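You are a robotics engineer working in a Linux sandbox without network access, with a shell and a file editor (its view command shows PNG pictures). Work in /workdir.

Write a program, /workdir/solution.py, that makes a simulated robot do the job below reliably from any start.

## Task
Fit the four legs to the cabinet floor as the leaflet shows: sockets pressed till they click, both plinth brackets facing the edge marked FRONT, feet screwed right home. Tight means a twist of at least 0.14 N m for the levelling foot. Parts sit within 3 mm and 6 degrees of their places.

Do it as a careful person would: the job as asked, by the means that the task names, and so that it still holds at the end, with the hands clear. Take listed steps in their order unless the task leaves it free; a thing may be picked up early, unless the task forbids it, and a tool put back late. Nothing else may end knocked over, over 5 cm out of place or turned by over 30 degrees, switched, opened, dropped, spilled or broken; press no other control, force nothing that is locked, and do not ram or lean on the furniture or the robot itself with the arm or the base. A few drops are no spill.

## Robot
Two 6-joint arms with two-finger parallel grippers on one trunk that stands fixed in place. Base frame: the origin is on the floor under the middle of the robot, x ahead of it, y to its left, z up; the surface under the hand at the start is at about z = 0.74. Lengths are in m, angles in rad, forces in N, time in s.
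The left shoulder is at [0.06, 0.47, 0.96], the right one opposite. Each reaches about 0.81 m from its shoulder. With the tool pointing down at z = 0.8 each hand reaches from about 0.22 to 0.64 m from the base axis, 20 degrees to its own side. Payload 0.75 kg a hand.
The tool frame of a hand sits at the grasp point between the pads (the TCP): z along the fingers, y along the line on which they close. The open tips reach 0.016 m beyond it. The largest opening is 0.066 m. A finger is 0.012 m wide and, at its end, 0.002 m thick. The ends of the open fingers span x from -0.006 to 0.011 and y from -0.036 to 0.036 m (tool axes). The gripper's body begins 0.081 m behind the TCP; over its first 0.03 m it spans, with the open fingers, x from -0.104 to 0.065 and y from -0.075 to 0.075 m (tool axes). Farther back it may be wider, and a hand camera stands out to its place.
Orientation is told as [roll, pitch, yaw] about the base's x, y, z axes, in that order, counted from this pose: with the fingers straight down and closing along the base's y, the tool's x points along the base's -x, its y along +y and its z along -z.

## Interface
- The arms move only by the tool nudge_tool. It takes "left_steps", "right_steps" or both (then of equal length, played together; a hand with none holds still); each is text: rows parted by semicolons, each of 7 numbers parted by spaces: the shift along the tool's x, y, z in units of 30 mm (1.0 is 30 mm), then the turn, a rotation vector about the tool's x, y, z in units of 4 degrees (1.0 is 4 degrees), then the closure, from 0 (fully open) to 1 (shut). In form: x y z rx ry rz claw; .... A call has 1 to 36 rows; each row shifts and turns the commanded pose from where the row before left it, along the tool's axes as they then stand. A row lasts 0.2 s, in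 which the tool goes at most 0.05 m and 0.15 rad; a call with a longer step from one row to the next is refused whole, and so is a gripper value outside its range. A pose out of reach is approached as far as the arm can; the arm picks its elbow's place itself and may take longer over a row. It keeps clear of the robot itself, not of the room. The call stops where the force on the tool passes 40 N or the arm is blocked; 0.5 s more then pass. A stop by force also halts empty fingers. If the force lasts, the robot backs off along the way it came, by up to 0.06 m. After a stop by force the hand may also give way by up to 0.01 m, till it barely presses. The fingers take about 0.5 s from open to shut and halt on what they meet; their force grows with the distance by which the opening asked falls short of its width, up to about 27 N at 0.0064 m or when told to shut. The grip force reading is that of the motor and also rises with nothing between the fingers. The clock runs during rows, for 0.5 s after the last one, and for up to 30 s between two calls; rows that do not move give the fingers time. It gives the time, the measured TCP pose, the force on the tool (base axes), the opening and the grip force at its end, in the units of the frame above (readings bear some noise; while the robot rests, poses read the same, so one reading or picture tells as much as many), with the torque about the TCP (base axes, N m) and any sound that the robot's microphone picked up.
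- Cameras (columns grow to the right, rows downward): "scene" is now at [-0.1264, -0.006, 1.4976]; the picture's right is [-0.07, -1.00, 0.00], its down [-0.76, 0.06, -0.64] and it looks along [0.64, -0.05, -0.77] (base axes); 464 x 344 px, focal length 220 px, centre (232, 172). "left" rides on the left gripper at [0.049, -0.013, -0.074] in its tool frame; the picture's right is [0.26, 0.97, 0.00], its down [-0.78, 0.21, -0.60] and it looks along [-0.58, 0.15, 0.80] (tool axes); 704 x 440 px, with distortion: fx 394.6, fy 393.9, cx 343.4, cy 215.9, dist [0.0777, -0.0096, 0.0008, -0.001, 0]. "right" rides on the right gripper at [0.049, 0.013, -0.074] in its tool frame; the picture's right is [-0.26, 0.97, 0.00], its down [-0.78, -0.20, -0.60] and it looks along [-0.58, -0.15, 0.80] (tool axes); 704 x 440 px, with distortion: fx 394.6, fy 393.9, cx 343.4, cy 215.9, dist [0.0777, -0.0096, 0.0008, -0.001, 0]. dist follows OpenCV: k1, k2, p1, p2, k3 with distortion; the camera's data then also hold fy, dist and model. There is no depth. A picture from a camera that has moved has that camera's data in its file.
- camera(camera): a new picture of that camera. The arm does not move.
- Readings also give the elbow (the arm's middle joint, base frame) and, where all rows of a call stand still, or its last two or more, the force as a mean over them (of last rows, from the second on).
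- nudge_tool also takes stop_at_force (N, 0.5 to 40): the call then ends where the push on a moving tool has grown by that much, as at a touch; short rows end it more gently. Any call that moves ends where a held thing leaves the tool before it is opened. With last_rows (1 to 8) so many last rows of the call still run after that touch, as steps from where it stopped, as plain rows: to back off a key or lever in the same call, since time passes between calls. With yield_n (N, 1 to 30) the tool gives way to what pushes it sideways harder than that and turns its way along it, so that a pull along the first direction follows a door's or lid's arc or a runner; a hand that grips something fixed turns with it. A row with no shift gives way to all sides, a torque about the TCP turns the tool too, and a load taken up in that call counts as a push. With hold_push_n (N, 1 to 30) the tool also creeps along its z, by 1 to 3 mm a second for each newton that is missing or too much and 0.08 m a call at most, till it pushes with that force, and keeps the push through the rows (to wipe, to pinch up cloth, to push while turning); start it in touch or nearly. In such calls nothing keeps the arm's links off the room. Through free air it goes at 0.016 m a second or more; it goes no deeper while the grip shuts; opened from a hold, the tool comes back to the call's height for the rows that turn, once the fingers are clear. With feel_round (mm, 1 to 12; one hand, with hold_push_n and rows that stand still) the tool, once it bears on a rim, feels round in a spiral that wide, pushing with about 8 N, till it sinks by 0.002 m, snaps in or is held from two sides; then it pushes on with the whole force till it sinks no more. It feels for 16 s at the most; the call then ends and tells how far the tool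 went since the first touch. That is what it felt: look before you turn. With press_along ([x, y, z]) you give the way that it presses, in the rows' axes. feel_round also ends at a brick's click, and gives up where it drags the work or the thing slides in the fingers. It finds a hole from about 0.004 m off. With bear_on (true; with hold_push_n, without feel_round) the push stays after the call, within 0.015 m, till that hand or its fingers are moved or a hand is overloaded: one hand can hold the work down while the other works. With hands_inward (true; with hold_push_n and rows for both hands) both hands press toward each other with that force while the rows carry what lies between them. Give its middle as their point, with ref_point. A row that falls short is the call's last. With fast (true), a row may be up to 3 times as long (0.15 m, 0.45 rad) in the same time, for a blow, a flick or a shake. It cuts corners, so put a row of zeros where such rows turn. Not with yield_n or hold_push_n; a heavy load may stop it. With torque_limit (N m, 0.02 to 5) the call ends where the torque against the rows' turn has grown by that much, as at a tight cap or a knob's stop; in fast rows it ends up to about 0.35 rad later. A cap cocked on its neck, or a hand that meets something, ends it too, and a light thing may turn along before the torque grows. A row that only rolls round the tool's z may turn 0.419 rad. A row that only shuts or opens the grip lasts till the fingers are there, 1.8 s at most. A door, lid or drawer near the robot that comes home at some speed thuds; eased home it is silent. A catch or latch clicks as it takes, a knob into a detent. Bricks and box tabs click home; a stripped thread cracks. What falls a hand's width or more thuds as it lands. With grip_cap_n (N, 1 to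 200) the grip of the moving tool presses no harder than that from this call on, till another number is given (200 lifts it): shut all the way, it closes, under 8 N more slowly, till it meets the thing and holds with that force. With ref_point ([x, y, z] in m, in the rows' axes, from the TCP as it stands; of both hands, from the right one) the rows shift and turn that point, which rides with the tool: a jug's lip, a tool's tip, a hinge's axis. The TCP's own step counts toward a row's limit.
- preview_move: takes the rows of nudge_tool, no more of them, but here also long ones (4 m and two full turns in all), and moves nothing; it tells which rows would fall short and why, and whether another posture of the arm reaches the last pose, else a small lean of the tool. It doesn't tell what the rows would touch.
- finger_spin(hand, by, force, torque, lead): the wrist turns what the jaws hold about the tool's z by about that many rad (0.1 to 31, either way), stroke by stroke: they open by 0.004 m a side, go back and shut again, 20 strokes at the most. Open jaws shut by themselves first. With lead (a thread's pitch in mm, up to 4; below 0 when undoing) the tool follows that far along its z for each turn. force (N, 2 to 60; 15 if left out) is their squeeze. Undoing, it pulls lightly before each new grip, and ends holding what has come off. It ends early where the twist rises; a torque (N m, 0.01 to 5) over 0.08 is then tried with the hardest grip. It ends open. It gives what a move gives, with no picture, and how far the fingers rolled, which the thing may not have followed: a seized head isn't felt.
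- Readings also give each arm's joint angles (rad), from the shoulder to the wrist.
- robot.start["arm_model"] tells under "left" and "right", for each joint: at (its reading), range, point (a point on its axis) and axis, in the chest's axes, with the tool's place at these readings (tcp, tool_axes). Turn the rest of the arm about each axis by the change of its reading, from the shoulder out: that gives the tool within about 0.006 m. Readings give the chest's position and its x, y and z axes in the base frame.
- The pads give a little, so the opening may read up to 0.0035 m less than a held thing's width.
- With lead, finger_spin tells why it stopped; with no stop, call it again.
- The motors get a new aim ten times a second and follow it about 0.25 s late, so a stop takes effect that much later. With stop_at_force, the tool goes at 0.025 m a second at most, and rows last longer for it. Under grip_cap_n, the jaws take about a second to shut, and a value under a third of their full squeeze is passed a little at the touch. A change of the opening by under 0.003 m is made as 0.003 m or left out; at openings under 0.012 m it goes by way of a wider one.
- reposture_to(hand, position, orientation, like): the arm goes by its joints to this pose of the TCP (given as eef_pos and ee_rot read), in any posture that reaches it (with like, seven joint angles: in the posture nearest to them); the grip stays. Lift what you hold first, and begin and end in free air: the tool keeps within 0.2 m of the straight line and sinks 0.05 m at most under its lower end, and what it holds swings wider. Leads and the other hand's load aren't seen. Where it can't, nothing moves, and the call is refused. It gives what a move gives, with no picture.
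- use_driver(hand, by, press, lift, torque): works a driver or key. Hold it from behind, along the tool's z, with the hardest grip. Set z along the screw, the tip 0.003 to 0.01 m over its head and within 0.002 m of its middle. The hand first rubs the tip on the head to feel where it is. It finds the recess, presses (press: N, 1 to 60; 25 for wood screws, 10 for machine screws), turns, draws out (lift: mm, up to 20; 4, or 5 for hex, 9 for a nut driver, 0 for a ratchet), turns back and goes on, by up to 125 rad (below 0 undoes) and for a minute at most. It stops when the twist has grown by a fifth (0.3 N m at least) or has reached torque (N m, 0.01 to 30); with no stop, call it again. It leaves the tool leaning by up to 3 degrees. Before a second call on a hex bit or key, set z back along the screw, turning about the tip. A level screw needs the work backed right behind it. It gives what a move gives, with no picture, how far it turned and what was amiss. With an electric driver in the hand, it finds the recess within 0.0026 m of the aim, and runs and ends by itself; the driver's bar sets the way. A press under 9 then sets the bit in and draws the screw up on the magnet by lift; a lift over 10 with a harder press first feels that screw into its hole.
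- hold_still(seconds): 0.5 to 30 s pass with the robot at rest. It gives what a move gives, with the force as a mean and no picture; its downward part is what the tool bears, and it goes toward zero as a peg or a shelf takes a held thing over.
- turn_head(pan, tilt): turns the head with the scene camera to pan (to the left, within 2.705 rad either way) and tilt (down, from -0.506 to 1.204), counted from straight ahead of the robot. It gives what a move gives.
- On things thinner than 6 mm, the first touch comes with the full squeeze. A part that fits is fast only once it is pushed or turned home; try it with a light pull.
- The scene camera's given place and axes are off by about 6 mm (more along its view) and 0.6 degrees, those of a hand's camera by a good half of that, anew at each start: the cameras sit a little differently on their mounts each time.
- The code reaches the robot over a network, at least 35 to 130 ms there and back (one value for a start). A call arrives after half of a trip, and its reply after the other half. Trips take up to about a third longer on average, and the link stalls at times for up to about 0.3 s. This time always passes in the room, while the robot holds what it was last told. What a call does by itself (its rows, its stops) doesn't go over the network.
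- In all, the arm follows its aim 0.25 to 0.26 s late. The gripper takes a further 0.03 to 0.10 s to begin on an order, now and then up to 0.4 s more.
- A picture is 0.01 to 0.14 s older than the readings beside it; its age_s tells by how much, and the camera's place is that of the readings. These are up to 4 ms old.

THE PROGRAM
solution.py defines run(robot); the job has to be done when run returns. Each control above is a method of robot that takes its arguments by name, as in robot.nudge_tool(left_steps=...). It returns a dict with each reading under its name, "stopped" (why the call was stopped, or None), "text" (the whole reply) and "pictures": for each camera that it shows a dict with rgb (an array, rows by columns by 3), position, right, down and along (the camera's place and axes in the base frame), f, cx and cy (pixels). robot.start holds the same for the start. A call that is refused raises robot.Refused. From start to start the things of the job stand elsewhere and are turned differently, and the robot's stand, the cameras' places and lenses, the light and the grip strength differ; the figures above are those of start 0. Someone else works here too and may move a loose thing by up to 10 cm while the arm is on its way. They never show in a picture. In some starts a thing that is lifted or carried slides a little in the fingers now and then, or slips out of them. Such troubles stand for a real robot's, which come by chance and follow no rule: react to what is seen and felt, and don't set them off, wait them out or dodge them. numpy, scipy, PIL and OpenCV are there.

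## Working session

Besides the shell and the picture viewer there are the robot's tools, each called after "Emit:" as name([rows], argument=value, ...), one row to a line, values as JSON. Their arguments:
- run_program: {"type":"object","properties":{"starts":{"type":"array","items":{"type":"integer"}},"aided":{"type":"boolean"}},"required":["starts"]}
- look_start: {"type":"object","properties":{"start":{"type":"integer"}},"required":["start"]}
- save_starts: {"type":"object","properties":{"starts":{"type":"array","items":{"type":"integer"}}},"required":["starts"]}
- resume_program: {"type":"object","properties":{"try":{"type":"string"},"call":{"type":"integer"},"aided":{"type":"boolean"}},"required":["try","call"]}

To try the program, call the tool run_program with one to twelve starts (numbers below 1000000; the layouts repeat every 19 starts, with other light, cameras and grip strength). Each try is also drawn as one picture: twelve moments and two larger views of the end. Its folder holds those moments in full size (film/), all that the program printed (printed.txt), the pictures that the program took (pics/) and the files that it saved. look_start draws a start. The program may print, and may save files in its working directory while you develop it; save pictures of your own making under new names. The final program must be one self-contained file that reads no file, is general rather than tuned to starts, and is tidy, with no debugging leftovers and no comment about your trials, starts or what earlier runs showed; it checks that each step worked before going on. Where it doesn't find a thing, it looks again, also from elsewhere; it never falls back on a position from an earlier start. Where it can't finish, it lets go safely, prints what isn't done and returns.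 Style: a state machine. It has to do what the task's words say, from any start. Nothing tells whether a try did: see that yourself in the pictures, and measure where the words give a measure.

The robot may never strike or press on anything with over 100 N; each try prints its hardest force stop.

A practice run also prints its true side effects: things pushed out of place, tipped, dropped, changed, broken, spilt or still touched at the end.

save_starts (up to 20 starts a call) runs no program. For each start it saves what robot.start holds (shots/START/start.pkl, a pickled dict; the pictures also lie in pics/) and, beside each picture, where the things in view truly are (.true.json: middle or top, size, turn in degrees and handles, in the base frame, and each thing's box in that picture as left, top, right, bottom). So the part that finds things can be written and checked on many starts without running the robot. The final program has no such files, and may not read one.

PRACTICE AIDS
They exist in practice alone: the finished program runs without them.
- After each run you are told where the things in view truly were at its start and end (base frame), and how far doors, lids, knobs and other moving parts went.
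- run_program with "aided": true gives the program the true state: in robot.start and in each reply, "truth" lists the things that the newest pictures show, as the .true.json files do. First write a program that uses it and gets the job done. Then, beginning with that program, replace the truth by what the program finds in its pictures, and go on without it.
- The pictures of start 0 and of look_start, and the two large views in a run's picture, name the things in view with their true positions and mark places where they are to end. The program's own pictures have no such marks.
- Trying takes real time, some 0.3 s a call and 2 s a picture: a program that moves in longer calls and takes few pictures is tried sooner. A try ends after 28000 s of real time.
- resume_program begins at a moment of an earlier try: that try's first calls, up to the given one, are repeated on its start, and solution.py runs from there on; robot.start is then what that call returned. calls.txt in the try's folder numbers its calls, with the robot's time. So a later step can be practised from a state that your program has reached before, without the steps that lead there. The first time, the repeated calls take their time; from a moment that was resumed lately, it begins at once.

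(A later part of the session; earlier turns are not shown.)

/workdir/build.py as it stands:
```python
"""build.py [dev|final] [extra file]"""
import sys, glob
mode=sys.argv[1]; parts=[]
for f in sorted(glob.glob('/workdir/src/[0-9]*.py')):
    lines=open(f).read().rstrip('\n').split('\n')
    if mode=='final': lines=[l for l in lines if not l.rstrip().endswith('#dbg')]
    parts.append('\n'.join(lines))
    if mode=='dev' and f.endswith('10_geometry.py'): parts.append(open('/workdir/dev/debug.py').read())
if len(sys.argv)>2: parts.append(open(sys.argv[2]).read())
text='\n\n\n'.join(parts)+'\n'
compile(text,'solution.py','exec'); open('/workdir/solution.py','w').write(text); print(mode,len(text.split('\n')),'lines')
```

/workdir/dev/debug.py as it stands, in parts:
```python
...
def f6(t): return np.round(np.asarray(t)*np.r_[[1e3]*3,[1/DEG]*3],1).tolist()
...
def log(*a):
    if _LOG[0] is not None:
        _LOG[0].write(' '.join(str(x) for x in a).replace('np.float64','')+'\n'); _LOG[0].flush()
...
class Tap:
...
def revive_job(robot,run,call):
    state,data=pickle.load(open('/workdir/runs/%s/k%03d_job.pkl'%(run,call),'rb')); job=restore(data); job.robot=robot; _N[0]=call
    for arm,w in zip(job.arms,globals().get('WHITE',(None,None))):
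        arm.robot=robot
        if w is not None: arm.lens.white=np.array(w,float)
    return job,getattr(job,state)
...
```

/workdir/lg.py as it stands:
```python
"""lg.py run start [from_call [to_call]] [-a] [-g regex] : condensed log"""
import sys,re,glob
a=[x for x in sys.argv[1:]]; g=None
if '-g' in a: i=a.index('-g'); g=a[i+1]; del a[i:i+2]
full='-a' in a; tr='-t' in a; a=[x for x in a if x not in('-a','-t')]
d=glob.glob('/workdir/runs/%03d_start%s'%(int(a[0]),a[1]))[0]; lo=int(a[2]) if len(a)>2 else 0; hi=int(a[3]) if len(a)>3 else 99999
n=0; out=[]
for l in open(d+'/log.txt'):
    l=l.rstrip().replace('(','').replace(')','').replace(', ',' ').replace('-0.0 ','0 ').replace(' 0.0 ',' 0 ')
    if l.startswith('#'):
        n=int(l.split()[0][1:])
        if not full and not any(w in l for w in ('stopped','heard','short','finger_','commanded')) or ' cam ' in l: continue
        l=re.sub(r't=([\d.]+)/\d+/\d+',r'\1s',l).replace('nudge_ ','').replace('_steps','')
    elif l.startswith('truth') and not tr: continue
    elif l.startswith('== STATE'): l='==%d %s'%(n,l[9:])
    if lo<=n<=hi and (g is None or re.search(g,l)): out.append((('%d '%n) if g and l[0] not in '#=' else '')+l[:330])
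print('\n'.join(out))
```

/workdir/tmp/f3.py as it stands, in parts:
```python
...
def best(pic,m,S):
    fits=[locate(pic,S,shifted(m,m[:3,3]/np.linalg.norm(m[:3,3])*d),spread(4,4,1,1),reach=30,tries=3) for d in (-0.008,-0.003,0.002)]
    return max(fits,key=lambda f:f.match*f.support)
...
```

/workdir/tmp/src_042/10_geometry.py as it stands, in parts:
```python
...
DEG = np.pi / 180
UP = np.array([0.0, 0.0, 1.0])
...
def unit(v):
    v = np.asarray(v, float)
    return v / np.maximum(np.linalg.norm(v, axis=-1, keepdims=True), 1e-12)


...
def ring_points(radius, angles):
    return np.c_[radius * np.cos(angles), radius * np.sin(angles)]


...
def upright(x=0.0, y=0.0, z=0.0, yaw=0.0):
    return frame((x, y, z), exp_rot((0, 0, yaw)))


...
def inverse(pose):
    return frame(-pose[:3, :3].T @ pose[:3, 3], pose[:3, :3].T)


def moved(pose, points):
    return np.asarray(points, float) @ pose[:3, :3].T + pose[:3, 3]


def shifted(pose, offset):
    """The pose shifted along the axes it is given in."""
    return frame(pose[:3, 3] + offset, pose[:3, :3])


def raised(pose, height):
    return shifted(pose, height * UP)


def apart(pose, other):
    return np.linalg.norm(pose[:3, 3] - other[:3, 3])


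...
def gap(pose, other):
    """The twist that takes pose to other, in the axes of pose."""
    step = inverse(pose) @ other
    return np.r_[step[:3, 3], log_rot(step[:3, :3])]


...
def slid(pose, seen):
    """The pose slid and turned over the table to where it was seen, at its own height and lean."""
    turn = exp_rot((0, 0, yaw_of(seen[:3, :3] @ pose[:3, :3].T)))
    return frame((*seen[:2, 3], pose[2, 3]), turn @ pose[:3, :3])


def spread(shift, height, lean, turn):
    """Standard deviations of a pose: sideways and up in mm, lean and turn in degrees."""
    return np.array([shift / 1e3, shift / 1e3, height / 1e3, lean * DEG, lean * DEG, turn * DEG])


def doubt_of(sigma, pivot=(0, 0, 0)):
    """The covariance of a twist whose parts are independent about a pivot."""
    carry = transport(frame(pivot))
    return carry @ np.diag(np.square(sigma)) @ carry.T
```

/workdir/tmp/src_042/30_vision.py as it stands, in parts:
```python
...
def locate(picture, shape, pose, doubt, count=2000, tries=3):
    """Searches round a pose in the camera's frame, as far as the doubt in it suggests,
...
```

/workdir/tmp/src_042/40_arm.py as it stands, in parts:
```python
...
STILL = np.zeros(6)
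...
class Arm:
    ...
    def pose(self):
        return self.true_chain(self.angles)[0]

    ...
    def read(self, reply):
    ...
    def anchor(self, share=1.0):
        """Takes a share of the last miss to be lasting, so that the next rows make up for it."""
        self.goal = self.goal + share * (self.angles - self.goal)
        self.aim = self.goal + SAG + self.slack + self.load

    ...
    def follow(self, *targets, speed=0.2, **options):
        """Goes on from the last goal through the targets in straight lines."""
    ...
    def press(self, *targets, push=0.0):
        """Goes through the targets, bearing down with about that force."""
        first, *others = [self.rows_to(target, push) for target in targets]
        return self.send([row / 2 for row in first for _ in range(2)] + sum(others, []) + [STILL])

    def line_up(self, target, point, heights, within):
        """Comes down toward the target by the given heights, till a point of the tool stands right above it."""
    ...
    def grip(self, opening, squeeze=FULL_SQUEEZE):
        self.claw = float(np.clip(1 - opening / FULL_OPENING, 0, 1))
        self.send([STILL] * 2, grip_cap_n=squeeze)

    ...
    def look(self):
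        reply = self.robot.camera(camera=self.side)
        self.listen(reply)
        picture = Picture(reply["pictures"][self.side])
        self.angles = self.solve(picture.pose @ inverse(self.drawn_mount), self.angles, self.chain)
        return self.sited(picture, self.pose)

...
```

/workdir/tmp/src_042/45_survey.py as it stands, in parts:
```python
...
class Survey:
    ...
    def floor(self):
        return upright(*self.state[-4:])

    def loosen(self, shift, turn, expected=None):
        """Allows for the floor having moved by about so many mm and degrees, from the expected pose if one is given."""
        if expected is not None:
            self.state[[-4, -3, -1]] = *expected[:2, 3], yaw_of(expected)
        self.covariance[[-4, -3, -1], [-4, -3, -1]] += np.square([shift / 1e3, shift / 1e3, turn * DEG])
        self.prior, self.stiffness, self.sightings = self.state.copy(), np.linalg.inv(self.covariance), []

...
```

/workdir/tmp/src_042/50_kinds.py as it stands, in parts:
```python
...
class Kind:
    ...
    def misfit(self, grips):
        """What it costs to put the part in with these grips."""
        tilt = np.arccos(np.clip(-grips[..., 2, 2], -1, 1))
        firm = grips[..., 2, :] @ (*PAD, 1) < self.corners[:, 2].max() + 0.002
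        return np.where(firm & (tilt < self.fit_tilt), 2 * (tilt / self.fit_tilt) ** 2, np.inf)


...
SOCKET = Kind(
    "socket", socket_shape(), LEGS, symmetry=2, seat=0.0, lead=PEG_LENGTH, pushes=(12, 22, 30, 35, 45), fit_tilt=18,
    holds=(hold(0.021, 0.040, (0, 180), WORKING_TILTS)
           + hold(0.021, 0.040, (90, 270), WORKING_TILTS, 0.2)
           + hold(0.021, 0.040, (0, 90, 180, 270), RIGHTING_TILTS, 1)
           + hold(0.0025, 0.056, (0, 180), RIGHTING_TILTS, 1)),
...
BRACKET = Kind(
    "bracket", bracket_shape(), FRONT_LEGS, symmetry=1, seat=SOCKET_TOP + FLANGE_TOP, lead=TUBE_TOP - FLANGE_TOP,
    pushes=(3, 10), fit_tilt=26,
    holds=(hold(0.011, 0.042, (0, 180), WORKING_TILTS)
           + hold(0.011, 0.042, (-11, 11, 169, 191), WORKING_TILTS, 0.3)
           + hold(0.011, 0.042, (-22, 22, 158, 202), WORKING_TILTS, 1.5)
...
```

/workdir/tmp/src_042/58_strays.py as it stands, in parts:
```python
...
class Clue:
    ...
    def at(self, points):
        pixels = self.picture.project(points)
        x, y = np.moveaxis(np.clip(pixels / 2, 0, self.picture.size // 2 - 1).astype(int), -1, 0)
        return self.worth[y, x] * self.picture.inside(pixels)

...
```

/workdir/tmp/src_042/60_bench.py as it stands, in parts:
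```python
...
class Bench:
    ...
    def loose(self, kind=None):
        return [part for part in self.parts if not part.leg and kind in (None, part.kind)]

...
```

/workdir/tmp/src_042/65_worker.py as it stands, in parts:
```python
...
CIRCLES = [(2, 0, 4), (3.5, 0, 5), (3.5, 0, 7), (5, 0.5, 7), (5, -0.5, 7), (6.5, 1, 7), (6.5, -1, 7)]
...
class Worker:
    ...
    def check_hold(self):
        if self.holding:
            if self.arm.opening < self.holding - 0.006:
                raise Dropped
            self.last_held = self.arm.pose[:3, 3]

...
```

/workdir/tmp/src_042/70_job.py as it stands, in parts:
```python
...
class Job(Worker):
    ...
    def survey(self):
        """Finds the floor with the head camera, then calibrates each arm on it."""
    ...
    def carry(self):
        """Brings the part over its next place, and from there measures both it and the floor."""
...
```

```bash
cd /workdir && grep -l "feel_round" -r tmp/*.py tmp/src_old dev/*.py 2>/dev/null | head; python3 lg.py 44 112 -g "^==.*choose" | tr '\n' ' ' | cut -c1-900; cat > tmp/bed.py <<'EOF'
def held_job(robot,run,call,side,kind,shift=8):
    job,state=revive_job(robot,run,call)
    for a in job.arms:
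        a.read(robot.start); a.goal=a.angles; a.load=STILL; a.anchor()
    arm=job.arm=job.arms[side=='right']; arm.claw=1.0
    picture=arm.look(); best=None
    for g,w in zip(kind.grips,kind.widths):
        if kind.misfit(g)<np.inf and abs(w-arm.opening)<0.004:
            fit=locate(picture,kind.shape,inverse(arm.mount)@inverse(g),doubt_of(spread(1.5,1.5,1.5,1.5)),200,1)
            if best is None or fit.support*fit.match>best.support*best.match: best=fit
    job.grip=inverse(arm.mount@best.pose); job.holding=arm.opening
    job.part=min(job.bench.loose(kind),key=lambda p:apart(p.pose,job.bench.floor)); job.bench.known.remove(job.part)
    job.place=None; job.tries=2; job.bench.survey.loosen(shift,2); job.last_held=arm.pose[:3,3]
    log('HELD',round(best.match,2),best.support,np.arccos(-job.grip[2,2])/DEG)
    return job
def radtan(arm,v):
    r=unit((arm.pose[:3,3]-arm.shoulder)*(1,1,0)); return np.round(1e3*np.array([v@r,v@np.cross(UP,r),v[2]]),1)
EOF
cat > tmp/b1.py <<'EOF'
exec(open('/workdir/tmp/bed.py').read())
def run(robot):
    robot=Tap(robot); job=held_job(robot,'044_start112',86,'right',SOCKET); arm,kind=job.arm,SOCKET
    for rep in range(2):
        assert job.carry()==job.insert
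        mouth=raised(job.bench.floor@job.place,kind.lead)@upright(0.006*rep,0.006*rep)
        tip=moved(inverse(job.grip),(0,0,kind.corners[:,2].min()))
        arm.line_up(mouth@job.grip,tip,[0.011,0.008,0.005]+[0.003]*5,0.0011)
        arm.anchor(0.75); arm.follow(raised(mouth@job.grip,-0.001))
        def show(t,x=0,y=0):
            part=arm.pose@inverse(job.grip); log('P',t,radtan(arm,mouth[:3,:3]@(x,y,0)),radtan(arm,moved(arm.pose,tip)-moved(mouth@job.grip,tip)),f6(gap(mouth,part))[3:],radtan(arm,arm.force/1e3))
            return mouth[2,3]-part[2,3]
        show('down'); d=0
        for radius,turn,push in CIRCLES[:4]:
            for x,y in [(0,0),*ring_points(radius/1e3,np.arange(8)*np.pi/4),(0,0)]:
                arm.press(mouth@upright(x,y,-0.001)@job.grip,push=push); d=show(push,x,y)
                if d>0.0033: break
            if d>0.0033: break
        arm.follow(raised(mouth,0.02)@job.grip,speed=0.05)
EOF
python3 build.py dev tmp/b1.py
```

```text
dev/xp.py
==42 choose None None None ==69 choose socket left -1 1 ==86 choose socket left None ==115 choose socket right -1 -1 ==137 choose None right -1 -1 ==167 choose socket left 1 1 ==185 choose socket left None ==217 choose socket right 1 -1 ==244 choose tube right -1 -1 ==270 choose tube right 1 -1 ==287 choose tube right None ==316 choose tube left -1 1 ==334 choose tube right None ==365 choose tube left 1 1 ==390 choose bracket left -1 1 ==408 choose bracket left None ==442 choose bracket right -1 -1 ==520 choose foot right 1 -1 ==537 choose foot right None ==619 choose foot left 1 1 ==639 choose None right 1 1 ==717 choose foot right -1 -1 ==736 choose foot right None ==813 choose foot left -1 1 
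dev 2382 lines
```

Emit:
resume_program(try="043_start112", call=99)

```text
start 112: the program ran to its end; ended at 224 s after 64 calls; force stops 0; side effects: cl socket2 is still touched; picture: runs/046_start112/film.png
truly, at the start (base frame, m): cabinet floor middle [0.549, -0.035, 0.749], turned -92.0 degrees; leg tube middle [0.467, -0.308, 0.788], turned -99.0 degrees; leg tube middle [0.541, -0.32, 0.788], turned -99.0 degrees; leg tube middle [0.615, -0.332, 0.788], turned -99.0 degrees; leg tube middle [0.689, -0.343, 0.788], turned -99.0 degrees; plinth bracket middle [0.712, 0.277, 0.748], turned -70.0 degrees; plinth bracket middle [0.672, 0.404, 0.748], turned -117.0 degrees; leg socket middle [0.459, 0.222, 0.76], turned -98.0 degrees; levelling foot middle [0.454, -0.391, 0.767], turned -99.0 degrees; leg socket middle [0.455, 0.336, 0.76], turned -87.0 degrees; levelling foot middle [0.528, -0.403, 0.767], turned -99.0 degrees; leg socket middle [0.575, 0.227, 0.76], turned -107.0 degrees; levelling foot middle [0.602, -0.414, 0.767], turned -99.0 degrees; leg socket middle [0.569, 0.336, 0.76], turned -78.0 degrees; levelling foot middle [0.676, -0.426, 0.767], turned -99.0 degrees; leg rack middle [0.572, -0.367, 0.754], turned -99.0 degrees
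truly, at the end (base frame, m): cabinet floor middle [0.548, -0.034, 0.749], turned -91.0 degrees; leg tube middle [0.467, -0.308, 0.788], turned -99.0 degrees; leg tube middle [0.541, -0.32, 0.788], turned -99.0 degrees; leg tube middle [0.615, -0.332, 0.788], turned -99.0 degrees; plinth bracket middle [0.712, 0.277, 0.748], turned -70.0 degrees; plinth bracket middle [0.672, 0.404, 0.748], turned -117.0 degrees; leg socket middle [0.467, 0.103, 0.768], turned -91.0 degrees; levelling foot middle [0.454, -0.391, 0.767], turned -99.0 degrees; leg socket middle [0.455, 0.336, 0.76], turned -87.0 degrees; levelling foot middle [0.528, -0.403, 0.767], turned -99.0 degrees; leg socket middle [0.45, -0.177, 0.795], turned -91.0 degrees; levelling foot middle [0.602, -0.414, 0.767], turned -99.0 degrees; leg socket middle [0.569, 0.336, 0.76], turned -78.0 degrees; leg rack middle [0.572, -0.367, 0.754], turned -99.0 degrees; cabinet leg leaflet middle [0.852, -0.033, 0.873], turned -85.0 degrees
```

```bash
cd /workdir && python3 lg.py 46 112 -g "^P |HELD|held|sight|SETB|line_up" | cut -c1-130
```

```text
87 HELD 0.83 173.0418618010594 7.7627301387914915
89 held socket 0.84 175 [0.0 0.2 0.1 0.2 0 -0.1] 0.039
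89 sight right 0.95 147 [0.6 -0.2 0 0.1 0.1 0.0]
91 line_up 0 [ 0.4 -0.4  0.7] 0.68
92 line_up 1 [-0.3 -1.  -1.9] 0.37
93 line_up 2 [-0.3 -0.1  0.3] 0.17
94 line_up 3 [-0.4 -0.4 -0.5] 0.26
95 P down [0. 0. 0.] [-1.   1.5 -1. ] [0.0 -0.3 0.0] [-0.8  0.1  0. ]
96 P 4 [0. 0. 0.] [ 0.7  1.4 -2.3] [-0.2 0 -0.1] [1.  1.2 4.4]
97 P 4 [-1.6  1.3  0. ] [ 0.6  1.2 -3. ] [-0.2 0.1 -0.2] [4.5 0.1 2.2]
98 P 4 [-2.  -0.2  0. ] [ 0.5  1.2 -3.2] [-0.4 0.1 -0.1] [6.8 0.4 1.4]
99 P 4 [-1.3 -1.6  0. ] [ 0.5  1.2 -3.2] [-0.4 0.1 -0.1] [ 2.6 -0.4  0.6]
100 P 4 [ 0.2 -2.   0. ] [ 0.5  1.2 -3.3] [-0.4 0.1 -0.1] [0.7 0.6 3.5]
103 held socket 0.81 173 [0 -0.2 0 -0.4 0.1 0.1] 0.039
103 sight right 0.94 100 [-0.3 0 0.1 0.1 0 -0.0]
105 line_up 0 [ 0.5 -0.2  0.1] 0.39
106 line_up 1 [0.6 0.3 1.5] 0.2
107 line_up 2 [-0.  -0.4  2.6] 0.18
108 line_up 3 [-0.2 -0.6 -1.5] 0.22
109 P down [0. 0. 0.] [-0.2 -0.5 -0.7] [0.0 0 -0.2] [-1.5  0.2  3.7]
110 P 4 [0. 0. 0.] [-0.2 -0.5 -0.7] [0.0 0 0.0] [-0.8 -0.8  9.9]
111 P 4 [-1.6  1.2  0. ] [-0.2 -0.5 -0.7] [0.0 0 0.0] [ 1.9 -1.1  5.7]
112 P 4 [-2.  -0.2  0. ] [-0.2 -0.5 -0.5] [-0.2 0.3 -0.0] [ 4.3 -0.1  7.1]
113 P 4 [-1.2 -1.6  0. ] [-0.4 -0.5 -0.5] [-0.2 0.3 -0.0] [0.  0.7 4.7]
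114 P 4 [ 0.2 -2.   0. ] [-0.4 -0.5 -0.6] [-0.3 0.3 -0.2] [-0.1  0.6 10.8]
115 P 4 [ 1.6 -1.2  0. ] [-0.2 -0.5 -0.7] [-0.2 0.1 -0.1] [-3.  -0.2  9.6]
116 P 4 [2.  0.2 0. ] [-0.3 -0.4 -0.8] [-0.1 0 0.0] [-4.2  0.1  8.2]
117 P 4 [1.2 1.6 0. ] [-0.3 -0.4 -0.8] [-0.1 0 0.0] [-2.6 -1.4  8.5]
118 P 4 [-0.2  2.   0. ] [-0.3 -0.4 -0.6] [-0.2 0.1 -0.1] [ 1.4 -1.2  6.4]
119 P 4 [0. 0. 0.] [-0.3 -0.4 -0.6] [-0.2 0.1 -0.1] [ 2.2 -0.1  4. ]
120 P 5 [0. 0. 0.] [-0.2 -0.5 -0.6] [-0.2 0.1 -0.1] [2.5 0.2 8.3]
121 P 5 [-2.7  2.2  0. ] [-1.9 -0.5 -0.5] [-0.2 0.2 -0.2] [ 5.2 -1.8  4.4]
122 P 5 [-3.5 -0.4  0. ] [-2.3 -0.2 -0.6] [-0.3 0.2 0.1] [ 4.5 -0.2  3.8]
123 P 5 [-2.2 -2.7  0. ] [-2.4 -0.2 -0.6] [-0.3 0.1 0.0] [-0.9  0.1  3.8]
124 P 5 [ 0.4 -3.5  0. ] [-1.9 -1.1 -0.8] [0.1 -0.2 0.3] [-6.6  1.  11.7]
125 P 5 [ 2.7 -2.2  0. ] [-0.  -1.2 -0.9] [0.2 -0.2 0.3] [-7.1  0.  12.2]
126 P 5 [3.5 0.4 0. ] [ 0.3 -1.  -0.9] [0.2 -0.3 0.1] [-6.9 -0.4 11.1]
127 P 5 [2.2 2.7 0. ] [ 0.3 -1.  -0.9] [0.3 -0.3 0.0] [-0.5 -0.7  9. ]
128 P 5 [-0.4  3.5  0. ] [ 0.1 -0.9 -0.4] [-0.2 0.4 -0.3] [ 4.5 -1.9  4.1]
129 P 5 [0. 0. 0.] [-1.5 -0.6 -0.7] [0.0 0.1 0.0] [0.7 0.7 1.3]
130 P 7 [0. 0. 0.] [-2.  -0.5 -0.7] [0.0 0 0.0] [-0.1 -0.2  2.7]
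131 P 7 [-2.7  2.2  0. ] [-2.  -0.6 -0.5] [-0.2 0.4 -0.2] [ 4.7 -1.7  4.8]
132 P 7 [-3.5 -0.4  0. ] [-2.5 -0.8 -0.3] [-0.2 0.4 -0.1] [ 5.1 -0.9  3.9]
133 P 7 [-2.2 -2.7  0. ] [-3.1 -0.5 -0.6] [0 0.1 -0.0] [-0.8  0.9  4.9]
134 P 7 [ 0.4 -3.5  0. ] [-3.  -0.6 -1. ] [0.0 -0.4 0.1] [-7.   0.3 14.1]
135 P 7 [ 2.7 -2.2  0. ] [-1.  -0.9 -1.1] [0.2 -0.4 0.1] [-8.1  0.  16.3]
136 P 7 [3.5 0.4 0. ] [-0.6 -0.9 -1.1] [0.1 -0.4 -0.2] [-7.6 -1.5 16.8]
137 P 7 [2.2 2.7 0. ] [-0.6 -0.8 -1.1] [0.1 -0.4 -0.2] [-4.4 -1.3 12.9]
138 P 7 [-0.4  3.5  0. ] [-0.8 -0.8 -0.7] [0.0 0 -0.2] [ 4.8 -1.5  5.4]
139 P 7 [0. 0. 0.] [-0.8 -0.6 -0.7] [0 0 0.1] [ 3.9 -0.3  6.1]
140 P 7 [0. 0. 0.] [-0.8 -0.6 -0.7] [0 0 0.1] [ 3.9 -0.5  5.6]
141 P 7 [-3.9  3.1  0. ] [-3.9  0.  -0.5] [-0.2 0.2 -0.2] [ 5.6 -1.7  5. ]
142 P 7 [-5.  -0.6  0. ] [-5.4  0.1 -0.5] [-0.2 0.1 0.0] [4.9 0.7 5.5]
143 P 7 [-3.1 -3.9  0. ] [-6.3 -0.1 -0.8] [-0.2 -0.2 0.1] [-1.1  0.4  5.3]
144 P 7 [ 0.6 -5.   0. ] [-5.2 -1.  -1.2] [0.2 -0.5 0.4] [-7.2  0.5 14.7]
145 P 7 [ 3.9 -3.1  0. ] [-1.4 -1.6 -1.1] [0.2 -0.5 0.1] [-8.5  0.1 16.1]
146 P 7 [5.  0.6 0. ] [-0.7 -1.5 -1.2] [0.3 -0.5 -0.2] [-9.3 -0.8 15. ]
147 P 7 [3.1 3.9 0. ] [-0.7 -1.5 -1.1] [0.3 -0.5 -0.3] [-1.6 -1.4 11.8]
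148 P 7 [-0.6  5.   0. ] [-0.6 -1.2 -0.7] [0.1 0.1 -0.3] [ 4.5 -2.6  5.7]
149 P 7 [0. 0. 0.] [-1.2 -1.1 -0.7] [0.2 0 0.1] [ 0.6 -0.1  1.4]
```

```bash
cd /workdir && cat >> tmp/bed.py <<'EOF'
def probe(job,mouth,r,t,yaw,circles=((3.5,5),)):
    arm,kind=job.arm,job.part.kind; tip=moved(inverse(job.grip),(0,0,kind.corners[:,2].min()))
    u=unit((arm.pose[:3,3]-arm.shoulder)*(1,1,0)); at=shifted(mouth,(r*u+t*np.cross(UP,u))/1e3)@upright(yaw=yaw*DEG)
    arm.follow(raised(mouth,0.005)@job.grip,raised(at,0.005)@job.grip,speed=0.05); n0=_N[0]
    arm.line_up(at@job.grip,tip,[0.003]*5,0.0008)
    off=lambda:radtan(arm,moved(arm.pose,tip)-moved(mouth@job.grip,tip))
    above=off(); arm.anchor(0.75); arm.follow(raised(at@job.grip,-0.001)); land=off(); ds=[]; depth=0
    for radius,push in circles:
        ring=ring_points(radius/1e3,np.arange(8)*np.pi/4)
        arm.press(*[at@upright(x,y,-0.001-max(depth,0))@job.grip for x,y in [(0,0),*ring,(0,0)]],push=push)
        depth=mouth[2,3]+job.grip[2,3]-arm.pose[2,3]; ds.append(off())
        if depth>0.003: break
    job.check_hold()
    log('P',(r,t,yaw),'above',above,'land',land,'then',*ds,'IN' if depth>0.003 else '-',_N[0]-n0)
    arm.follow(raised(slid(mouth,arm.pose@inverse(job.grip)),0.004)@job.grip,speed=0.05)
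def capture(job,points,**k):
    for i,p in enumerate(points):
        if i%5==0:
            job.arm.follow(raised(job.arm.pose,0.015)); assert job.carry()==job.insert
            mouth=raised(job.bench.floor@job.place,job.part.kind.lead)
        probe(job,mouth,*p,**k)
EOF
cat > tmp/b1.py <<'EOF'
exec(open('/workdir/tmp/bed.py').read())
def run(robot):
    robot=Tap(robot); job=held_job(robot,'044_start112',86,'right',SOCKET)
    capture(job,[(0,t,0) for t in (0,1,-1,2,-2,3,-3,4,-4)]+[(r,1,0) for r in (1,-1,2,-2,3,-3,4,-4)]+[(0,1,y) for y in (1,-1,2,-2,3,-3,4,-4)],circles=((2,4),(3.5,5)))
EOF
python3 build.py dev tmp/b1.py
```

```text
dev 2367 lines
```

Emit:
resume_program(try="043_start112", call=99)

```text
start 112: the program ran to its end; ended at 477 s after 216 calls; force stops 0; side effects: cl socket2 is still touched; picture: runs/047_start112/film.png
truly, at the start (base frame, m): cabinet floor middle [0.549, -0.035, 0.749], turned -92.0 degrees; leg tube middle [0.467, -0.308, 0.788], turned -99.0 degrees; leg tube middle [0.541, -0.32, 0.788], turned -99.0 degrees; leg tube middle [0.615, -0.332, 0.788], turned -99.0 degrees; leg tube middle [0.689, -0.343, 0.788], turned -99.0 degrees; plinth bracket middle [0.712, 0.277, 0.748], turned -70.0 degrees; plinth bracket middle [0.672, 0.404, 0.748], turned -117.0 degrees; leg socket middle [0.459, 0.222, 0.76], turned -98.0 degrees; levelling foot middle [0.454, -0.391, 0.767], turned -99.0 degrees; leg socket middle [0.455, 0.336, 0.76], turned -87.0 degrees; levelling foot middle [0.528, -0.403, 0.767], turned -99.0 degrees; leg socket middle [0.575, 0.227, 0.76], turned -107.0 degrees; levelling foot middle [0.602, -0.414, 0.767], turned -99.0 degrees; leg socket middle [0.569, 0.336, 0.76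], turned -78.0 degrees; levelling foot middle [0.676, -0.426, 0.767], turned -99.0 degrees; leg rack middle [0.572, -0.367, 0.754], turned -99.0 degrees
truly, at the end (base frame, m): cabinet floor middle [0.539, -0.041, 0.749], turned -93.0 degrees; leg tube middle [0.467, -0.308, 0.788], turned -99.0 degrees; leg tube middle [0.541, -0.32, 0.788], turned -99.0 degrees; plinth bracket middle [0.712, 0.277, 0.748], turned -70.0 degrees; plinth bracket middle [0.672, 0.404, 0.748], turned -117.0 degrees; leg socket middle [0.461, 0.098, 0.768], turned -93.0 degrees; levelling foot middle [0.454, -0.391, 0.767], turned -99.0 degrees; leg socket middle [0.455, 0.336, 0.76], turned -87.0 degrees; levelling foot middle [0.528, -0.403, 0.767], turned -99.0 degrees; leg socket middle [0.446, -0.171, 0.781], turned -96.0 degrees; levelling foot middle [0.602, -0.414, 0.767], turned -99.0 degrees; leg socket middle [0.569, 0.336, 0.76], turned -78.0 degrees; leg rack middle [0.572, -0.367, 0.754], turned -99.0 degrees; cabinet leg leaflet middle [0.852, -0.033, 0.873], turned -85.0 degrees
```

```bash
cd /workdir && python3 lg.py 47 112 -g "^P |HELD|held|sight|SETB" | cut -c1-150; cat > tmp/b1.py <<'EOF'
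exec(open('/workdir/tmp/bed.py').read())
def run(robot):
    robot=Tap(robot); job=held_job(robot,'044_start112',365,'left',BRACKET,15)
    capture(job,[(0,t,0) for t in (0,1,-1,2,-2,3,-3,4,-4)]+[(r,0,0) for r in (1,-1,2,-2,3,-3,4,-4)]+[(r,t,0) for r in (2,-2) for t in (2,-2)],circles=((2,4),(3.5,5)))
EOF
python3 build.py dev tmp/b1.py
```

```text
87 HELD 0.86 174.579024485245 7.810105067967009
90 held socket 0.86 175 [0.0 0.1 0 0.1 0 0.0] 0.039
90 sight right 0.94 90 [0.4 -0.1 0 0.1 0.1 0.0]
97 P 0 0 0 above [-0.4  0.   2.2] land [-0.2 -0.2 -0.1] then [-1.3  0.1 -0.7] [-3.6 -0.7 -0.8] - 5
107 P 0 1 0 above [-0.2  2.4  3.8] land [-1.2  1.4 -0.9] then [-0.3  1.4 -2.7] [-0.9  1.2 -6. ] IN 8
113 P 0 -1 0 above [ 0.4 -1.4  3.9] land [ 1.8 -1.5  4. ] then [-1.6 -1.5 -0.3] [-1.9 -1.4 -0.7] - 4
122 P 0 2 0 above [0.7 2.1 2.3] land [0.9 2.  1.6] then [-3.9  1.7 -1.9] [-3.8  2.1 -5.9] IN 7
131 P 0 -2 0 above [-0.7 -1.7  2.8] land [ 0.2 -1.9  0.5] then [-1.9 -2.2 -0.9] [-2.8 -3.3 -0.8] - 7
135 held socket 0.84 176 [0.0 0 0.3 0.1 -0.2 0.1] 0.039
135 sight right 0.93 109 [-2.6 -3.8 0.4 0 0.0 -0.2]
140 P 0 3 0 above [0.  3.6 3.5] land [-0.6  3.4 -0.8] then [-1.   2.7 -3.8] IN 3
146 P 0 -3 0 above [-0.  -2.8  4.2] land [ 0.9 -3.   0.2] then [ 1.  -4.7 -0.3] [-1.4 -5.6 -0.6] - 4
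156 P 0 4 0 above [0.5 3.3 1.8] land [2.  4.5 1.6] then [-1.4  4.4 -0.6] [-1.4  3.5 -4.7] IN 8
163 P 0 -4 0 above [ 0.5 -4.6  3. ] land [ 3.4 -4.6  1.6] then [ 2.7 -5.1 -0.2] [-1.  -5.8 -0.4] - 5
172 P 1 1 0 above [-1.4  1.5  1.1] land [-1.7  2.9 -1.8] then [-2.1  3.2 -4.5] IN 7
176 held socket 0.89 180 [0.1 -0.1 -0.1 -0.6 -0.1 -0.0] 0.039
176 sight right 0.92 87 [-1.3 -3.3 0.1 0 0.0 -0.3]
186 P -1 1 0 above [-1.4  1.   2.4] land [1.5 0.8 2.7] then [-0.4  1.7 -2.1] [-1.7  1.6 -3.8] IN 8
194 P 2 1 0 above [2.1 0.9 2.1] land [4.6 0.5 0.9] then [ 1.5  0.4 -0.3] [ 1.1  0.5 -1. ] - 6
200 P -2 1 0 above [-2.   1.1  2.6] land [-2.5  0.8  2.2] then [-5.3  0.7 -0.9] [-5.4  0.6 -0.9] - 4
208 P 3 1 0 above [3.3 1.5 3.6] land [4.1 1.3 0.4] then [ 2.6  1.  -1.1] [ 3.4  1.2 -1.1] - 6
214 P -3 1 0 above [-3.6  0.8  2.2] land [-4.3 -0.3  0.6] then [-4.  -0.4 -1. ] [-4.7  0.1 -0.9] - 4
218 held socket 0.85 176 [0.0 0 0.3 0.2 -0.2 -0.0] 0.039
218 sight right 0.93 83 [-1.0 -1.9 -0.1 0 0.0 -0.2]
225 P 4 1 0 above [3.7 1.4 2.1] land [7.2 0.  1.1] then [ 5.7 -0.9 -0.3] [ 4.4 -1.4 -0.5] - 5
231 P -4 1 0 above [-4.   1.   3.4] land [-5.7  2.3 -0.6] then [-5.6  1.7 -0.6] [-6.2  0.9 -0.7] - 4
238 P 0 1 1 above [0.6 1.4 2.5] land [2.  1.2 0.9] then [ 1.   1.4 -2.1] [ 0.9  1.4 -3.8] IN 5
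248 P 0 1 -1 above [-0.6  1.6  1.6] land [0.7 0.4 1.5] then [-0.2  0.7 -1.8] [-1.3  1.2 -3.3] IN 8
254 P 0 1 2 above [-0.2  0.4  3.2] land [ 1.8 -0.   1.3] then [-1.  -0.6 -0.7] [-0.2 -0.2 -0.7] - 4
258 held socket 0.85 176 [0.0 0.2 0.1 0.4 -0.1 -0.1] 0.039
258 sight right 0.93 98 [-1.6 -1.6 0.3 0 0.0 -0.1]
268 P 0 1 -2 above [0.4 1.3 2.7] land [0.5 0.2 1.1] then [ 0.9  1.6 -1.7] [-0.1  2.  -4.2] IN 8
274 P 0 1 3 above [0.4 0.6 3.6] land [ 0.2 -0.1 -0.7] then [-1.5 -0.9 -0.5] [-0.2 -1.3 -0.8] - 4
284 P 0 1 -3 above [-1.3  2.   1.2] land [ 1.6  1.1 -0.4] then [ 0.7 -1.5 -0.7] [ 0.8 -1.1 -0.6] - 8
294 P 0 1 4 above [-0.7  1.9  1.3] land [0.4 0.8 0.5] then [-2.  -0.  -0.9] [-2.3  0.4 -0.9] - 8
301 P 0 1 -4 above [0.1 0.7 4.4] land [-1.   1.4 -0.5] then [-0.9  1.6 -0.4] [-1.1  2.9 -1.4] - 5
dev 2367 lines
```

Emit:
resume_program(try="043_start112", call=489)

```text
start 112: the program ran to its end; ended at 1122 s after 188 calls; force stops 0; side effects: cl clip1 is still touched; picture: runs/048_start112/film.png
truly, at the start (base frame, m): cabinet floor middle [0.549, -0.035, 0.749], turned -92.0 degrees; leg tube middle [0.467, -0.308, 0.788], turned -99.0 degrees; leg tube middle [0.541, -0.32, 0.788], turned -99.0 degrees; leg tube middle [0.615, -0.332, 0.788], turned -99.0 degrees; leg tube middle [0.689, -0.343, 0.788], turned -99.0 degrees; plinth bracket middle [0.712, 0.277, 0.748], turned -70.0 degrees; plinth bracket middle [0.672, 0.404, 0.748], turned -117.0 degrees; leg socket middle [0.459, 0.222, 0.76], turned -98.0 degrees; levelling foot middle [0.454, -0.391, 0.767], turned -99.0 degrees; leg socket middle [0.455, 0.336, 0.76], turned -87.0 degrees; levelling foot middle [0.528, -0.403, 0.767], turned -99.0 degrees; leg socket middle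 [0.575, 0.227, 0.76], turned -107.0 degrees; levelling foot middle [0.602, -0.414, 0.767], turned -99.0 degrees; leg socket middle [0.569, 0.336, 0.76], turned -78.0 degrees; levelling foot middle [0.676, -0.426, 0.767], turned -99.0 degrees; leg rack middle [0.572, -0.367, 0.754], turned -99.0 degrees
truly, at the end (base frame, m): cabinet floor middle [0.408, 0.005, 0.749], turned -92.0 degrees; leg tube middle [0.319, -0.127, 0.807], turned -92.0 degrees; leg tube middle [0.488, -0.133, 0.807], turned -92.0 degrees; leg tube middle [0.328, 0.143, 0.806], turned -92.0 degrees; leg tube middle [0.498, 0.138, 0.806], turned -2.0 degrees; plinth bracket middle [0.712, 0.277, 0.748], turned -70.0 degrees; plinth bracket middle [0.313, 0.145, 0.863], turned -92.0 degrees; leg socket middle [0.328, 0.143, 0.767], turned -92.0 degrees; levelling foot middle [0.454, -0.391, 0.767], turned -99.0 degrees; leg socket middle [0.498, 0.137, 0.767], turned -92.0 degrees; levelling foot middle [0.528, -0.403, 0.767], turned -99.0 degrees; leg socket middle [0.319, -0.127, 0.768], turned -92.0 degrees; levelling foot middle [0.602, -0.414, 0.767], turned -99.0 degrees; leg socket middle [0.489, -0.132, 0.768], turned -92.0 degrees; levelling foot middle [0.676, -0.426, 0.767], turned -99.0 degrees; leg rack middle [0.572, -0.367, 0.754], turned -99.0 degrees
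```

```bash
cd /workdir && python3 lg.py 48 112 -g "^P |HELD|held|sight|SETB" | cut -c1-150
```

```text
366 HELD 0.63 87.00720610254223 12.771948840784532
369 held bracket 0.69 92 [-0.6 -0.1 0.3 0.8 0.8 0.5] 0.0397
369 held bracket 0.7 92 [-0.6 -0.1 0.3 0.8 0.8 0.5] 0.0397
369 sight left 0.99 163 [-3.1 2.3 0.8 0 0 0.1]
379 P 0 0 0 above [-0.5  1.7  2.9] land [1.6 0.4 2.6] then [ 0.8 -1.2 -0.7] [ 0.2 -3.3 -0.7] - 8
388 P 0 1 0 above [3.  0.5 6.8] land [ 1.8  0.4 -1.1] then [-2.4 -1.6 -8.5] IN 7
397 P 0 -1 0 above [ 2.3 -0.7  7.1] land [ 1.5 -0.4 -2.9] then [-2.8 -2.3 -9.3] IN 7
404 P 0 2 0 above [-0.1  2.4  1.6] land [2.5 2.4 3.2] then [-1.5  0.4 -5.1] IN 5
413 P 0 -2 0 above [ 2.5 -1.2  6. ] land [-0.2 -2.1 -3.6] then [-2.9 -2.8 -8.6] IN 7
417 held bracket 0.69 90 [0.0 0 0 0.4 -0.1 -0.0] 0.0397
417 held bracket 0.69 90 [0.0 0 0 0.4 -0.1 -0.0] 0.0397
417 sight left 0.98 181 [-0.1 -0.1 -0.1 0 0 0.0]
427 P 0 3 0 above [0.4 3.6 3.6] land [ 2.4  2.9 -0.7] then [ 2.   1.7 -1.1] [ 3.2  1.3 -1.6] - 8
433 P 0 -3 0 above [ 0.3 -2.5  4.4] land [-0.8 -3.7  0.3] then [-1.  -1.9 -0.5] [-0.9 -2.3 -0.6] - 4
439 P 0 4 0 above [0.5 3.6 4.2] land [ 2.1  4.9 -1.4] then [ 2.1  4.3 -1.5] [ 1.7  3.8 -1.7] - 4
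445 P 0 -4 0 above [ 0.4 -4.   4.5] land [-0.1 -3.7 -0.6] then [ 1.8 -3.1 -0.4] [ 1.2 -3.5 -0.6] - 4
453 P 1 0 0 above [ 0.8 -0.6  3.1] land [ 0.8  0.5 -2.7] then [ -3.5  -0.2 -10.3] IN 6
457 held bracket 0.69 91 [-0.2 0 0.1 0 0.7 -0.1] 0.0397
457 held bracket 0.69 91 [-0.2 0 0.1 0 0.7 -0.1] 0.0397
457 sight left 0.98 175 [0.2 0 0 0 0 -0.0]
463 P -1 0 0 above [-0.9 -0.   2.6] land [-1.7  0.2 -0.9] then [-1.3 -0.4 -1. ] [-2.1 -0.5 -1.2] - 4
473 P 2 0 0 above [3.  0.1 4.6] land [4.1 0.2 0.8] then [ 1.9  0.8 -1. ] [ 2.3  0.6 -0.8] - 8
479 P -2 0 0 above [-2.4  0.3  2.2] land [-2.1 -0.6 -1.1] then [-1.8 -1.  -1.2] [-1.  -1.9 -1.1] - 4
487 P 3 0 0 above [3.3 0.3 4.1] land [ 5.9 -0.3  2.9] then [ 3.  -1.1 -0.6] [ 0.8 -1.9 -4.8] IN 6
497 P -3 0 0 above [-5.1 -1.4  2.2] land [-1.5 -0.2  0.2] then [-2.2 -1.1 -1.3] [-1.9 -1.5 -1.2] - 8
501 held bracket 0.69 93 [0 0 0 0.1 -0.2 0.0] 0.0397
501 held bracket 0.69 92 [0 0 0 0.1 -0.2 -0.0] 0.0397
501 sight left 0.98 173 [0.1 0 0 0 0 0.0]
507 P 4 0 0 above [3.5 0.  2.7] land [ 7.2 -1.2  1.1] then [ 5.2 -0.9 -0.5] [ 5.  -1.1 -0.4] - 4
516 P -4 0 0 above [-4.6  0.   3.9] land [-0.9  0.4  2.1] then [-1.2 -2.  -1.2] [-2.5 -1.7 -0.9] - 7
526 P 2 2 0 above [2.5 1.9 4.2] land [ 3.6  2.  -0.9] then [ 2.9  2.  -1.4] [ 3.7  1.9 -1.2] - 8
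536 P 2 -2 0 above [ 3.4 -2.   6.9] land [ 3.6 -1.1 -0.7] then [ 3.5 -0.4 -0.8] [ 3.4 -1.4 -0.5] - 8
542 P -2 2 0 above [-1.6  2.   3.9] land [-2.5  2.3 -1.1] then [-0.7  2.5 -1.1] [-0.6  2.6 -1.2] - 4
546 held bracket 0.7 91 [0.1 0 0 0.0 -0.4 -0.2] 0.0397
546 held bracket 0.7 91 [0.1 0 0 0.0 -0.4 -0.2] 0.0397
546 sight left 0.98 178 [-0.1 0.3 -0.1 0 0 0.0]
552 P -2 -2 0 above [-1.6 -2.2  2.7] land [-1.8 -2.3  0.2] then [-2.4 -2.6 -1. ] [-1.9 -3.7 -1. ] - 4
```

```bash
cd /workdir && cat >> tmp/bed.py <<'EOF'
def landing_test(job,variants,reps):
    arm,kind=job.arm,job.part.kind; assert job.carry()==job.insert
    mouth=raised(job.bench.floor@job.place,kind.lead+0.008); tip=moved(inverse(job.grip),(0,0,kind.corners[:,2].min()))
    rng=np.random.default_rng(1); res={k:[] for k in variants}
    for rep in range(reps):
        for name,f in variants.items():
            at=shifted(mouth,(*rng.normal(size=2)*0.002,0))@job.grip; n0=_N[0]; tr=[]
            def miss(h=0): return radtan(arm,moved(arm.pose,tip)-moved(raised(at,h),tip))
            def step(h,g): arm.anchor(g); arm.follow(raised(at,h)); tr.append(miss(h))
            f(arm,at,tip,step); res[name].append([*miss(),_N[0]-n0]); log('T',name,*tr,miss())
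    for k,v in res.items(): v=np.array(v); log('RES',k,'mean',v.mean(0).round(2),'rms',np.sqrt((v**2).mean(0)).round(2))
def v_now(arm,at,tip,step):
    step(0.02,0); arm.line_up(at,tip,[0.011,0.008,0.005]+[0.003]*5,0.0011); step(0,0.75)
def mono(hs,g,g0=1.0):
    def f(arm,at,tip,step):
        step(hs[0],0)
        for i,h in enumerate(hs[1:]): step(h,g if i else g0)
    return f
EOF
cat > tmp/b1.py <<'EOF'
exec(open('/workdir/tmp/bed.py').read())
def run(robot):
    robot=Tap(robot); job=held_job(robot,'044_start112',365,'left',BRACKET,15)
    landing_test(job,dict(now=v_now,m75=mono((0.016,0.011,0.007,0.0035,0),0.75,0),m40=mono((0.016,0.011,0.007,0.0035,0),0.4,0),m0=mono((0.016,0.011,0),0,0),big=mono((0.02,0.012,0.006,0),0.6,0)),8)
EOF
python3 build.py dev tmp/b1.py
```

```text
dev 2367 lines
```

Emit:
resume_program(try="043_start112", call=489)

```text
start 112: the program ran to its end; ended at 1014 s after 191 calls; force stops 0; side effects: cl clip1 is still touched; picture: runs/049_start112/film.png
truly, at the start (base frame, m): cabinet floor middle [0.549, -0.035, 0.749], turned -92.0 degrees; leg tube middle [0.467, -0.308, 0.788], turned -99.0 degrees; leg tube middle [0.541, -0.32, 0.788], turned -99.0 degrees; leg tube middle [0.615, -0.332, 0.788], turned -99.0 degrees; leg tube middle [0.689, -0.343, 0.788], turned -99.0 degrees; plinth bracket middle [0.712, 0.277, 0.748], turned -70.0 degrees; plinth bracket middle [0.672, 0.404, 0.748], turned -117.0 degrees; leg socket middle [0.459, 0.222, 0.76], turned -98.0 degrees; levelling foot middle [0.454, -0.391, 0.767], turned -99.0 degrees; leg socket middle [0.455, 0.336, 0.76], turned -87.0 degrees; levelling foot middle [0.528, -0.403, 0.767], turned -99.0 degrees; leg socket middle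 [0.575, 0.227, 0.76], turned -107.0 degrees; levelling foot middle [0.602, -0.414, 0.767], turned -99.0 degrees; leg socket middle [0.569, 0.336, 0.76], turned -78.0 degrees; levelling foot middle [0.676, -0.426, 0.767], turned -99.0 degrees; leg rack middle [0.572, -0.367, 0.754], turned -99.0 degrees
truly, at the end (base frame, m): cabinet floor middle [0.408, 0.005, 0.749], turned -92.0 degrees; leg tube middle [0.319, -0.127, 0.807], turned -92.0 degrees; leg tube middle [0.488, -0.133, 0.807], turned -92.0 degrees; leg tube middle [0.328, 0.141, 0.807], turned -92.0 degrees; leg tube middle [0.498, 0.138, 0.806], turned -2.0 degrees; plinth bracket middle [0.712, 0.277, 0.748], turned -70.0 degrees; plinth bracket middle [0.319, 0.143, 0.867], turned -92.0 degrees; leg socket middle [0.328, 0.143, 0.768], turned -92.0 degrees; levelling foot middle [0.454, -0.391, 0.767], turned -99.0 degrees; leg socket middle [0.498, 0.138, 0.767], turned -92.0 degrees; levelling foot middle [0.528, -0.403, 0.767], turned -99.0 degrees; leg socket middle [0.319, -0.127, 0.768], turned -92.0 degrees; levelling foot middle [0.602, -0.414, 0.767], turned -99.0 degrees; leg socket middle [0.489, -0.132, 0.768], turned -92.0 degrees; levelling foot middle [0.676, -0.426, 0.767], turned -99.0 degrees; leg rack middle [0.572, -0.367, 0.754], turned -99.0 degrees
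```

```bash
cd /workdir && python3 lg.py 49 112 -g "^T (m75|m0)|RES" | cut -c1-150; cat dev/sysid.py | head -50
```

```text
380 T m75 [-4.3  1.3 -2. ] [-1.3  0.3  2.3] [ 0.6 -1.3 -1.5] [-0.9  0.5 -1.8] [-0.1  0.6  0.3] [-0.1  0.6  0.3]
388 T m0 [-2.8  0.5 -1.8] [-0.2 -0.9  2.1] [ 1.  -1.4  0.8] [ 1.  -1.4  0.8]
403 T m75 [-3.8  1.2 -1.3] [-0.8 -0.2  2.2] [-0.  -0.5 -1.7] [ 0.8 -0.6 -0.9] [0.  0.7 0.1] [0.  0.7 0.1]
411 T m0 [-3.8  1.  -1.1] [0.  0.6 2.2] [ 0.6  0.4 -1. ] [ 0.6  0.4 -1. ]
426 T m75 [-3.7  0.6 -1.4] [-0.1  0.3  1.8] [-0.5  0.  -2.2] [ 0.1 -0.2 -0.3] [0.7 0.1 0.5] [0.7 0.1 0.5]
434 T m0 [-5.1 -0.5 -0.7] [-1.4 -0.7  2.8] [-2.5 -0.9  0.1] [-2.5 -0.9  0.1]
451 T m75 [1.9 0.5 5.9] [1.7 0.3 6.4] [-0.5  0.2 -1.9] [-0.6  0.  -0.4] [ 1.4 -0.2 -0.3] [ 1.4 -0.2 -0.3]
459 T m0 [-2.6  1.2 -2.6] [0.  1.  0.9] [1.3 0.7 0.5] [1.3 0.7 0.5]
475 T m75 [-3.6  0.3  2.9] [-0.9  0.4  4.7] [-0.2 -0.1 -1.8] [-0.1  0.2  0.6] [-0.3  1.  -0. ] [-0.3  1.  -0. ]
483 T m0 [-3.2  0.6 -0.2] [0.4 0.4 4.2] [0.  0.3 1.2] [0.  0.3 1.2]
498 T m75 [-3.2 -1.2 -0.1] [-0.1 -0.6  4.1] [-0.7 -0.9 -3.3] [-0.   0.3 -0.3] [ 1.2 -0.5  1.5] [ 1.2 -0.5  1.5]
506 T m0 [-4.1  0.7 -0.1] [-1.9  0.3  1.6] [-1.5  0.2 -0.3] [-1.5  0.2 -0.3]
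521 T m75 [-3.1  0.6 -0.6] [ 0.1 -0.2  2.7] [-0.3 -0.3 -1.9] [ 0.4 -0.9  0.3] [1.2 0.9 0.8] [1.2 0.9 0.8]
529 T m0 [-3.  -0.7 -1.1] [ 0.5 -0.7  2.4] [-0.1 -1.  -0.9] [-0.1 -1.  -0.9]
544 T m75 [-1.8  2.5 -1. ] [0.5 1.  1.3] [ 0.1  0.5 -1.3] [-0.5 -0.9 -0.2] [ 0.2 -1.3  0.3] [ 0.2 -1.3  0.3]
552 T m0 [-2.5  0.4 -1.3] [ 1.8 -0.9  3.4] [ 1.9 -1.1 -0.2] [ 1.9 -1.1 -0.2]
556 RES now mean [0.08 0.14 0.24 6.38] rms [0.47 0.97 0.59 6.41]
556 RES m75 mean [0.54 0.16 0.4  5.  ] rms [0.83 0.76 0.65 5.  ]
556 RES m40 mean [ 0.25 -0.17  0.05  5.  ] rms [0.38 0.47 0.66 5.  ]
556 RES m0 mean [ 0.09 -0.35  0.02  3.  ] rms [1.38 0.85 0.73 3.  ]
556 RES big mean [0.89 0.2  0.58 4.  ] rms [1.1  0.56 0.88 4.  ]
exec(open('/workdir/dev/lib.py').read())
class R: pass
def raw(path):
    out=[]
    with open(path,'rb') as f:
        while True:
            try: out.append(pickle.load(f))
            except EOFError: return out
def series(path,side,quant=lambda v:v):
    """per call: dict(n, aims (joint path of the command), q0, q1, force, opening, fresh)"""
    calls=raw(path); r=R(); r.start=calls[0][2]; arm=Arm(r,side)
    cmd=readpose(r.start,side); aim=arm.angles.copy(); known=False; out=[]
    for n,(name,k,rep) in enumerate(calls):
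        if n==0 or side+'_eef_pos' not in rep: continue
        q0=arm.angles.copy(); arm.read(rep); aims=[aim]
        if side+'_steps' not in k and name!='finger_spin': 
            if 'commanded pose' in rep['text']: cmd=readpose(rep,side); aim=arm.angles.copy(); known=True
            continue
        if name=='nudge_tool':
            for row in k[side+'_steps'].split(';'):
                v=quant(np.array(row.split(),float)); cmd=nudged(cmd,np.r_[v[:3]*0.03,v[3:6]*4*DEG]); aim=arm.solve(cmd,aim,arm.chain); aims.append(aim)
        reset='commanded pose' in rep['text']
        if reset: cmd=readpose(rep,side); aim=arm.angles.copy(); known=True
        out.append(dict(n=n,aims=np.array(aims),q0=q0,q1=arm.angles.copy(),force=np.array(rep[side+'_wrist_force']),torque=np.array(rep[side+'_ft_torque']),opening=rep[side+'_opening'],reset=reset,known=known,t=rep['time_s'],arm=arm))
    return out
```

```bash
cd /workdir && cat > tmp/b1.py <<'EOF'
exec(open('/workdir/tmp/bed.py').read())
def run(robot):
    robot=Tap(robot); job=held_job(robot,'044_start112',86,'right',SOCKET)
    landing_test(job,dict(now=v_now,m40=mono((0.016,0.011,0.007,0.0035,0),0.4,0),m25=mono((0.016,0.011,0.007,0.0035,0),0.25,0),l40=mono((0.02,0.015,0.012,0.009,0.006,0.003,0),0.4,0),l30=mono((0.02,0.015,0.012,0.009,0.006,0.003,0),0.3,0)),12)
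EOF
python3 build.py dev tmp/b1.py
```

```text
dev 2367 lines
```

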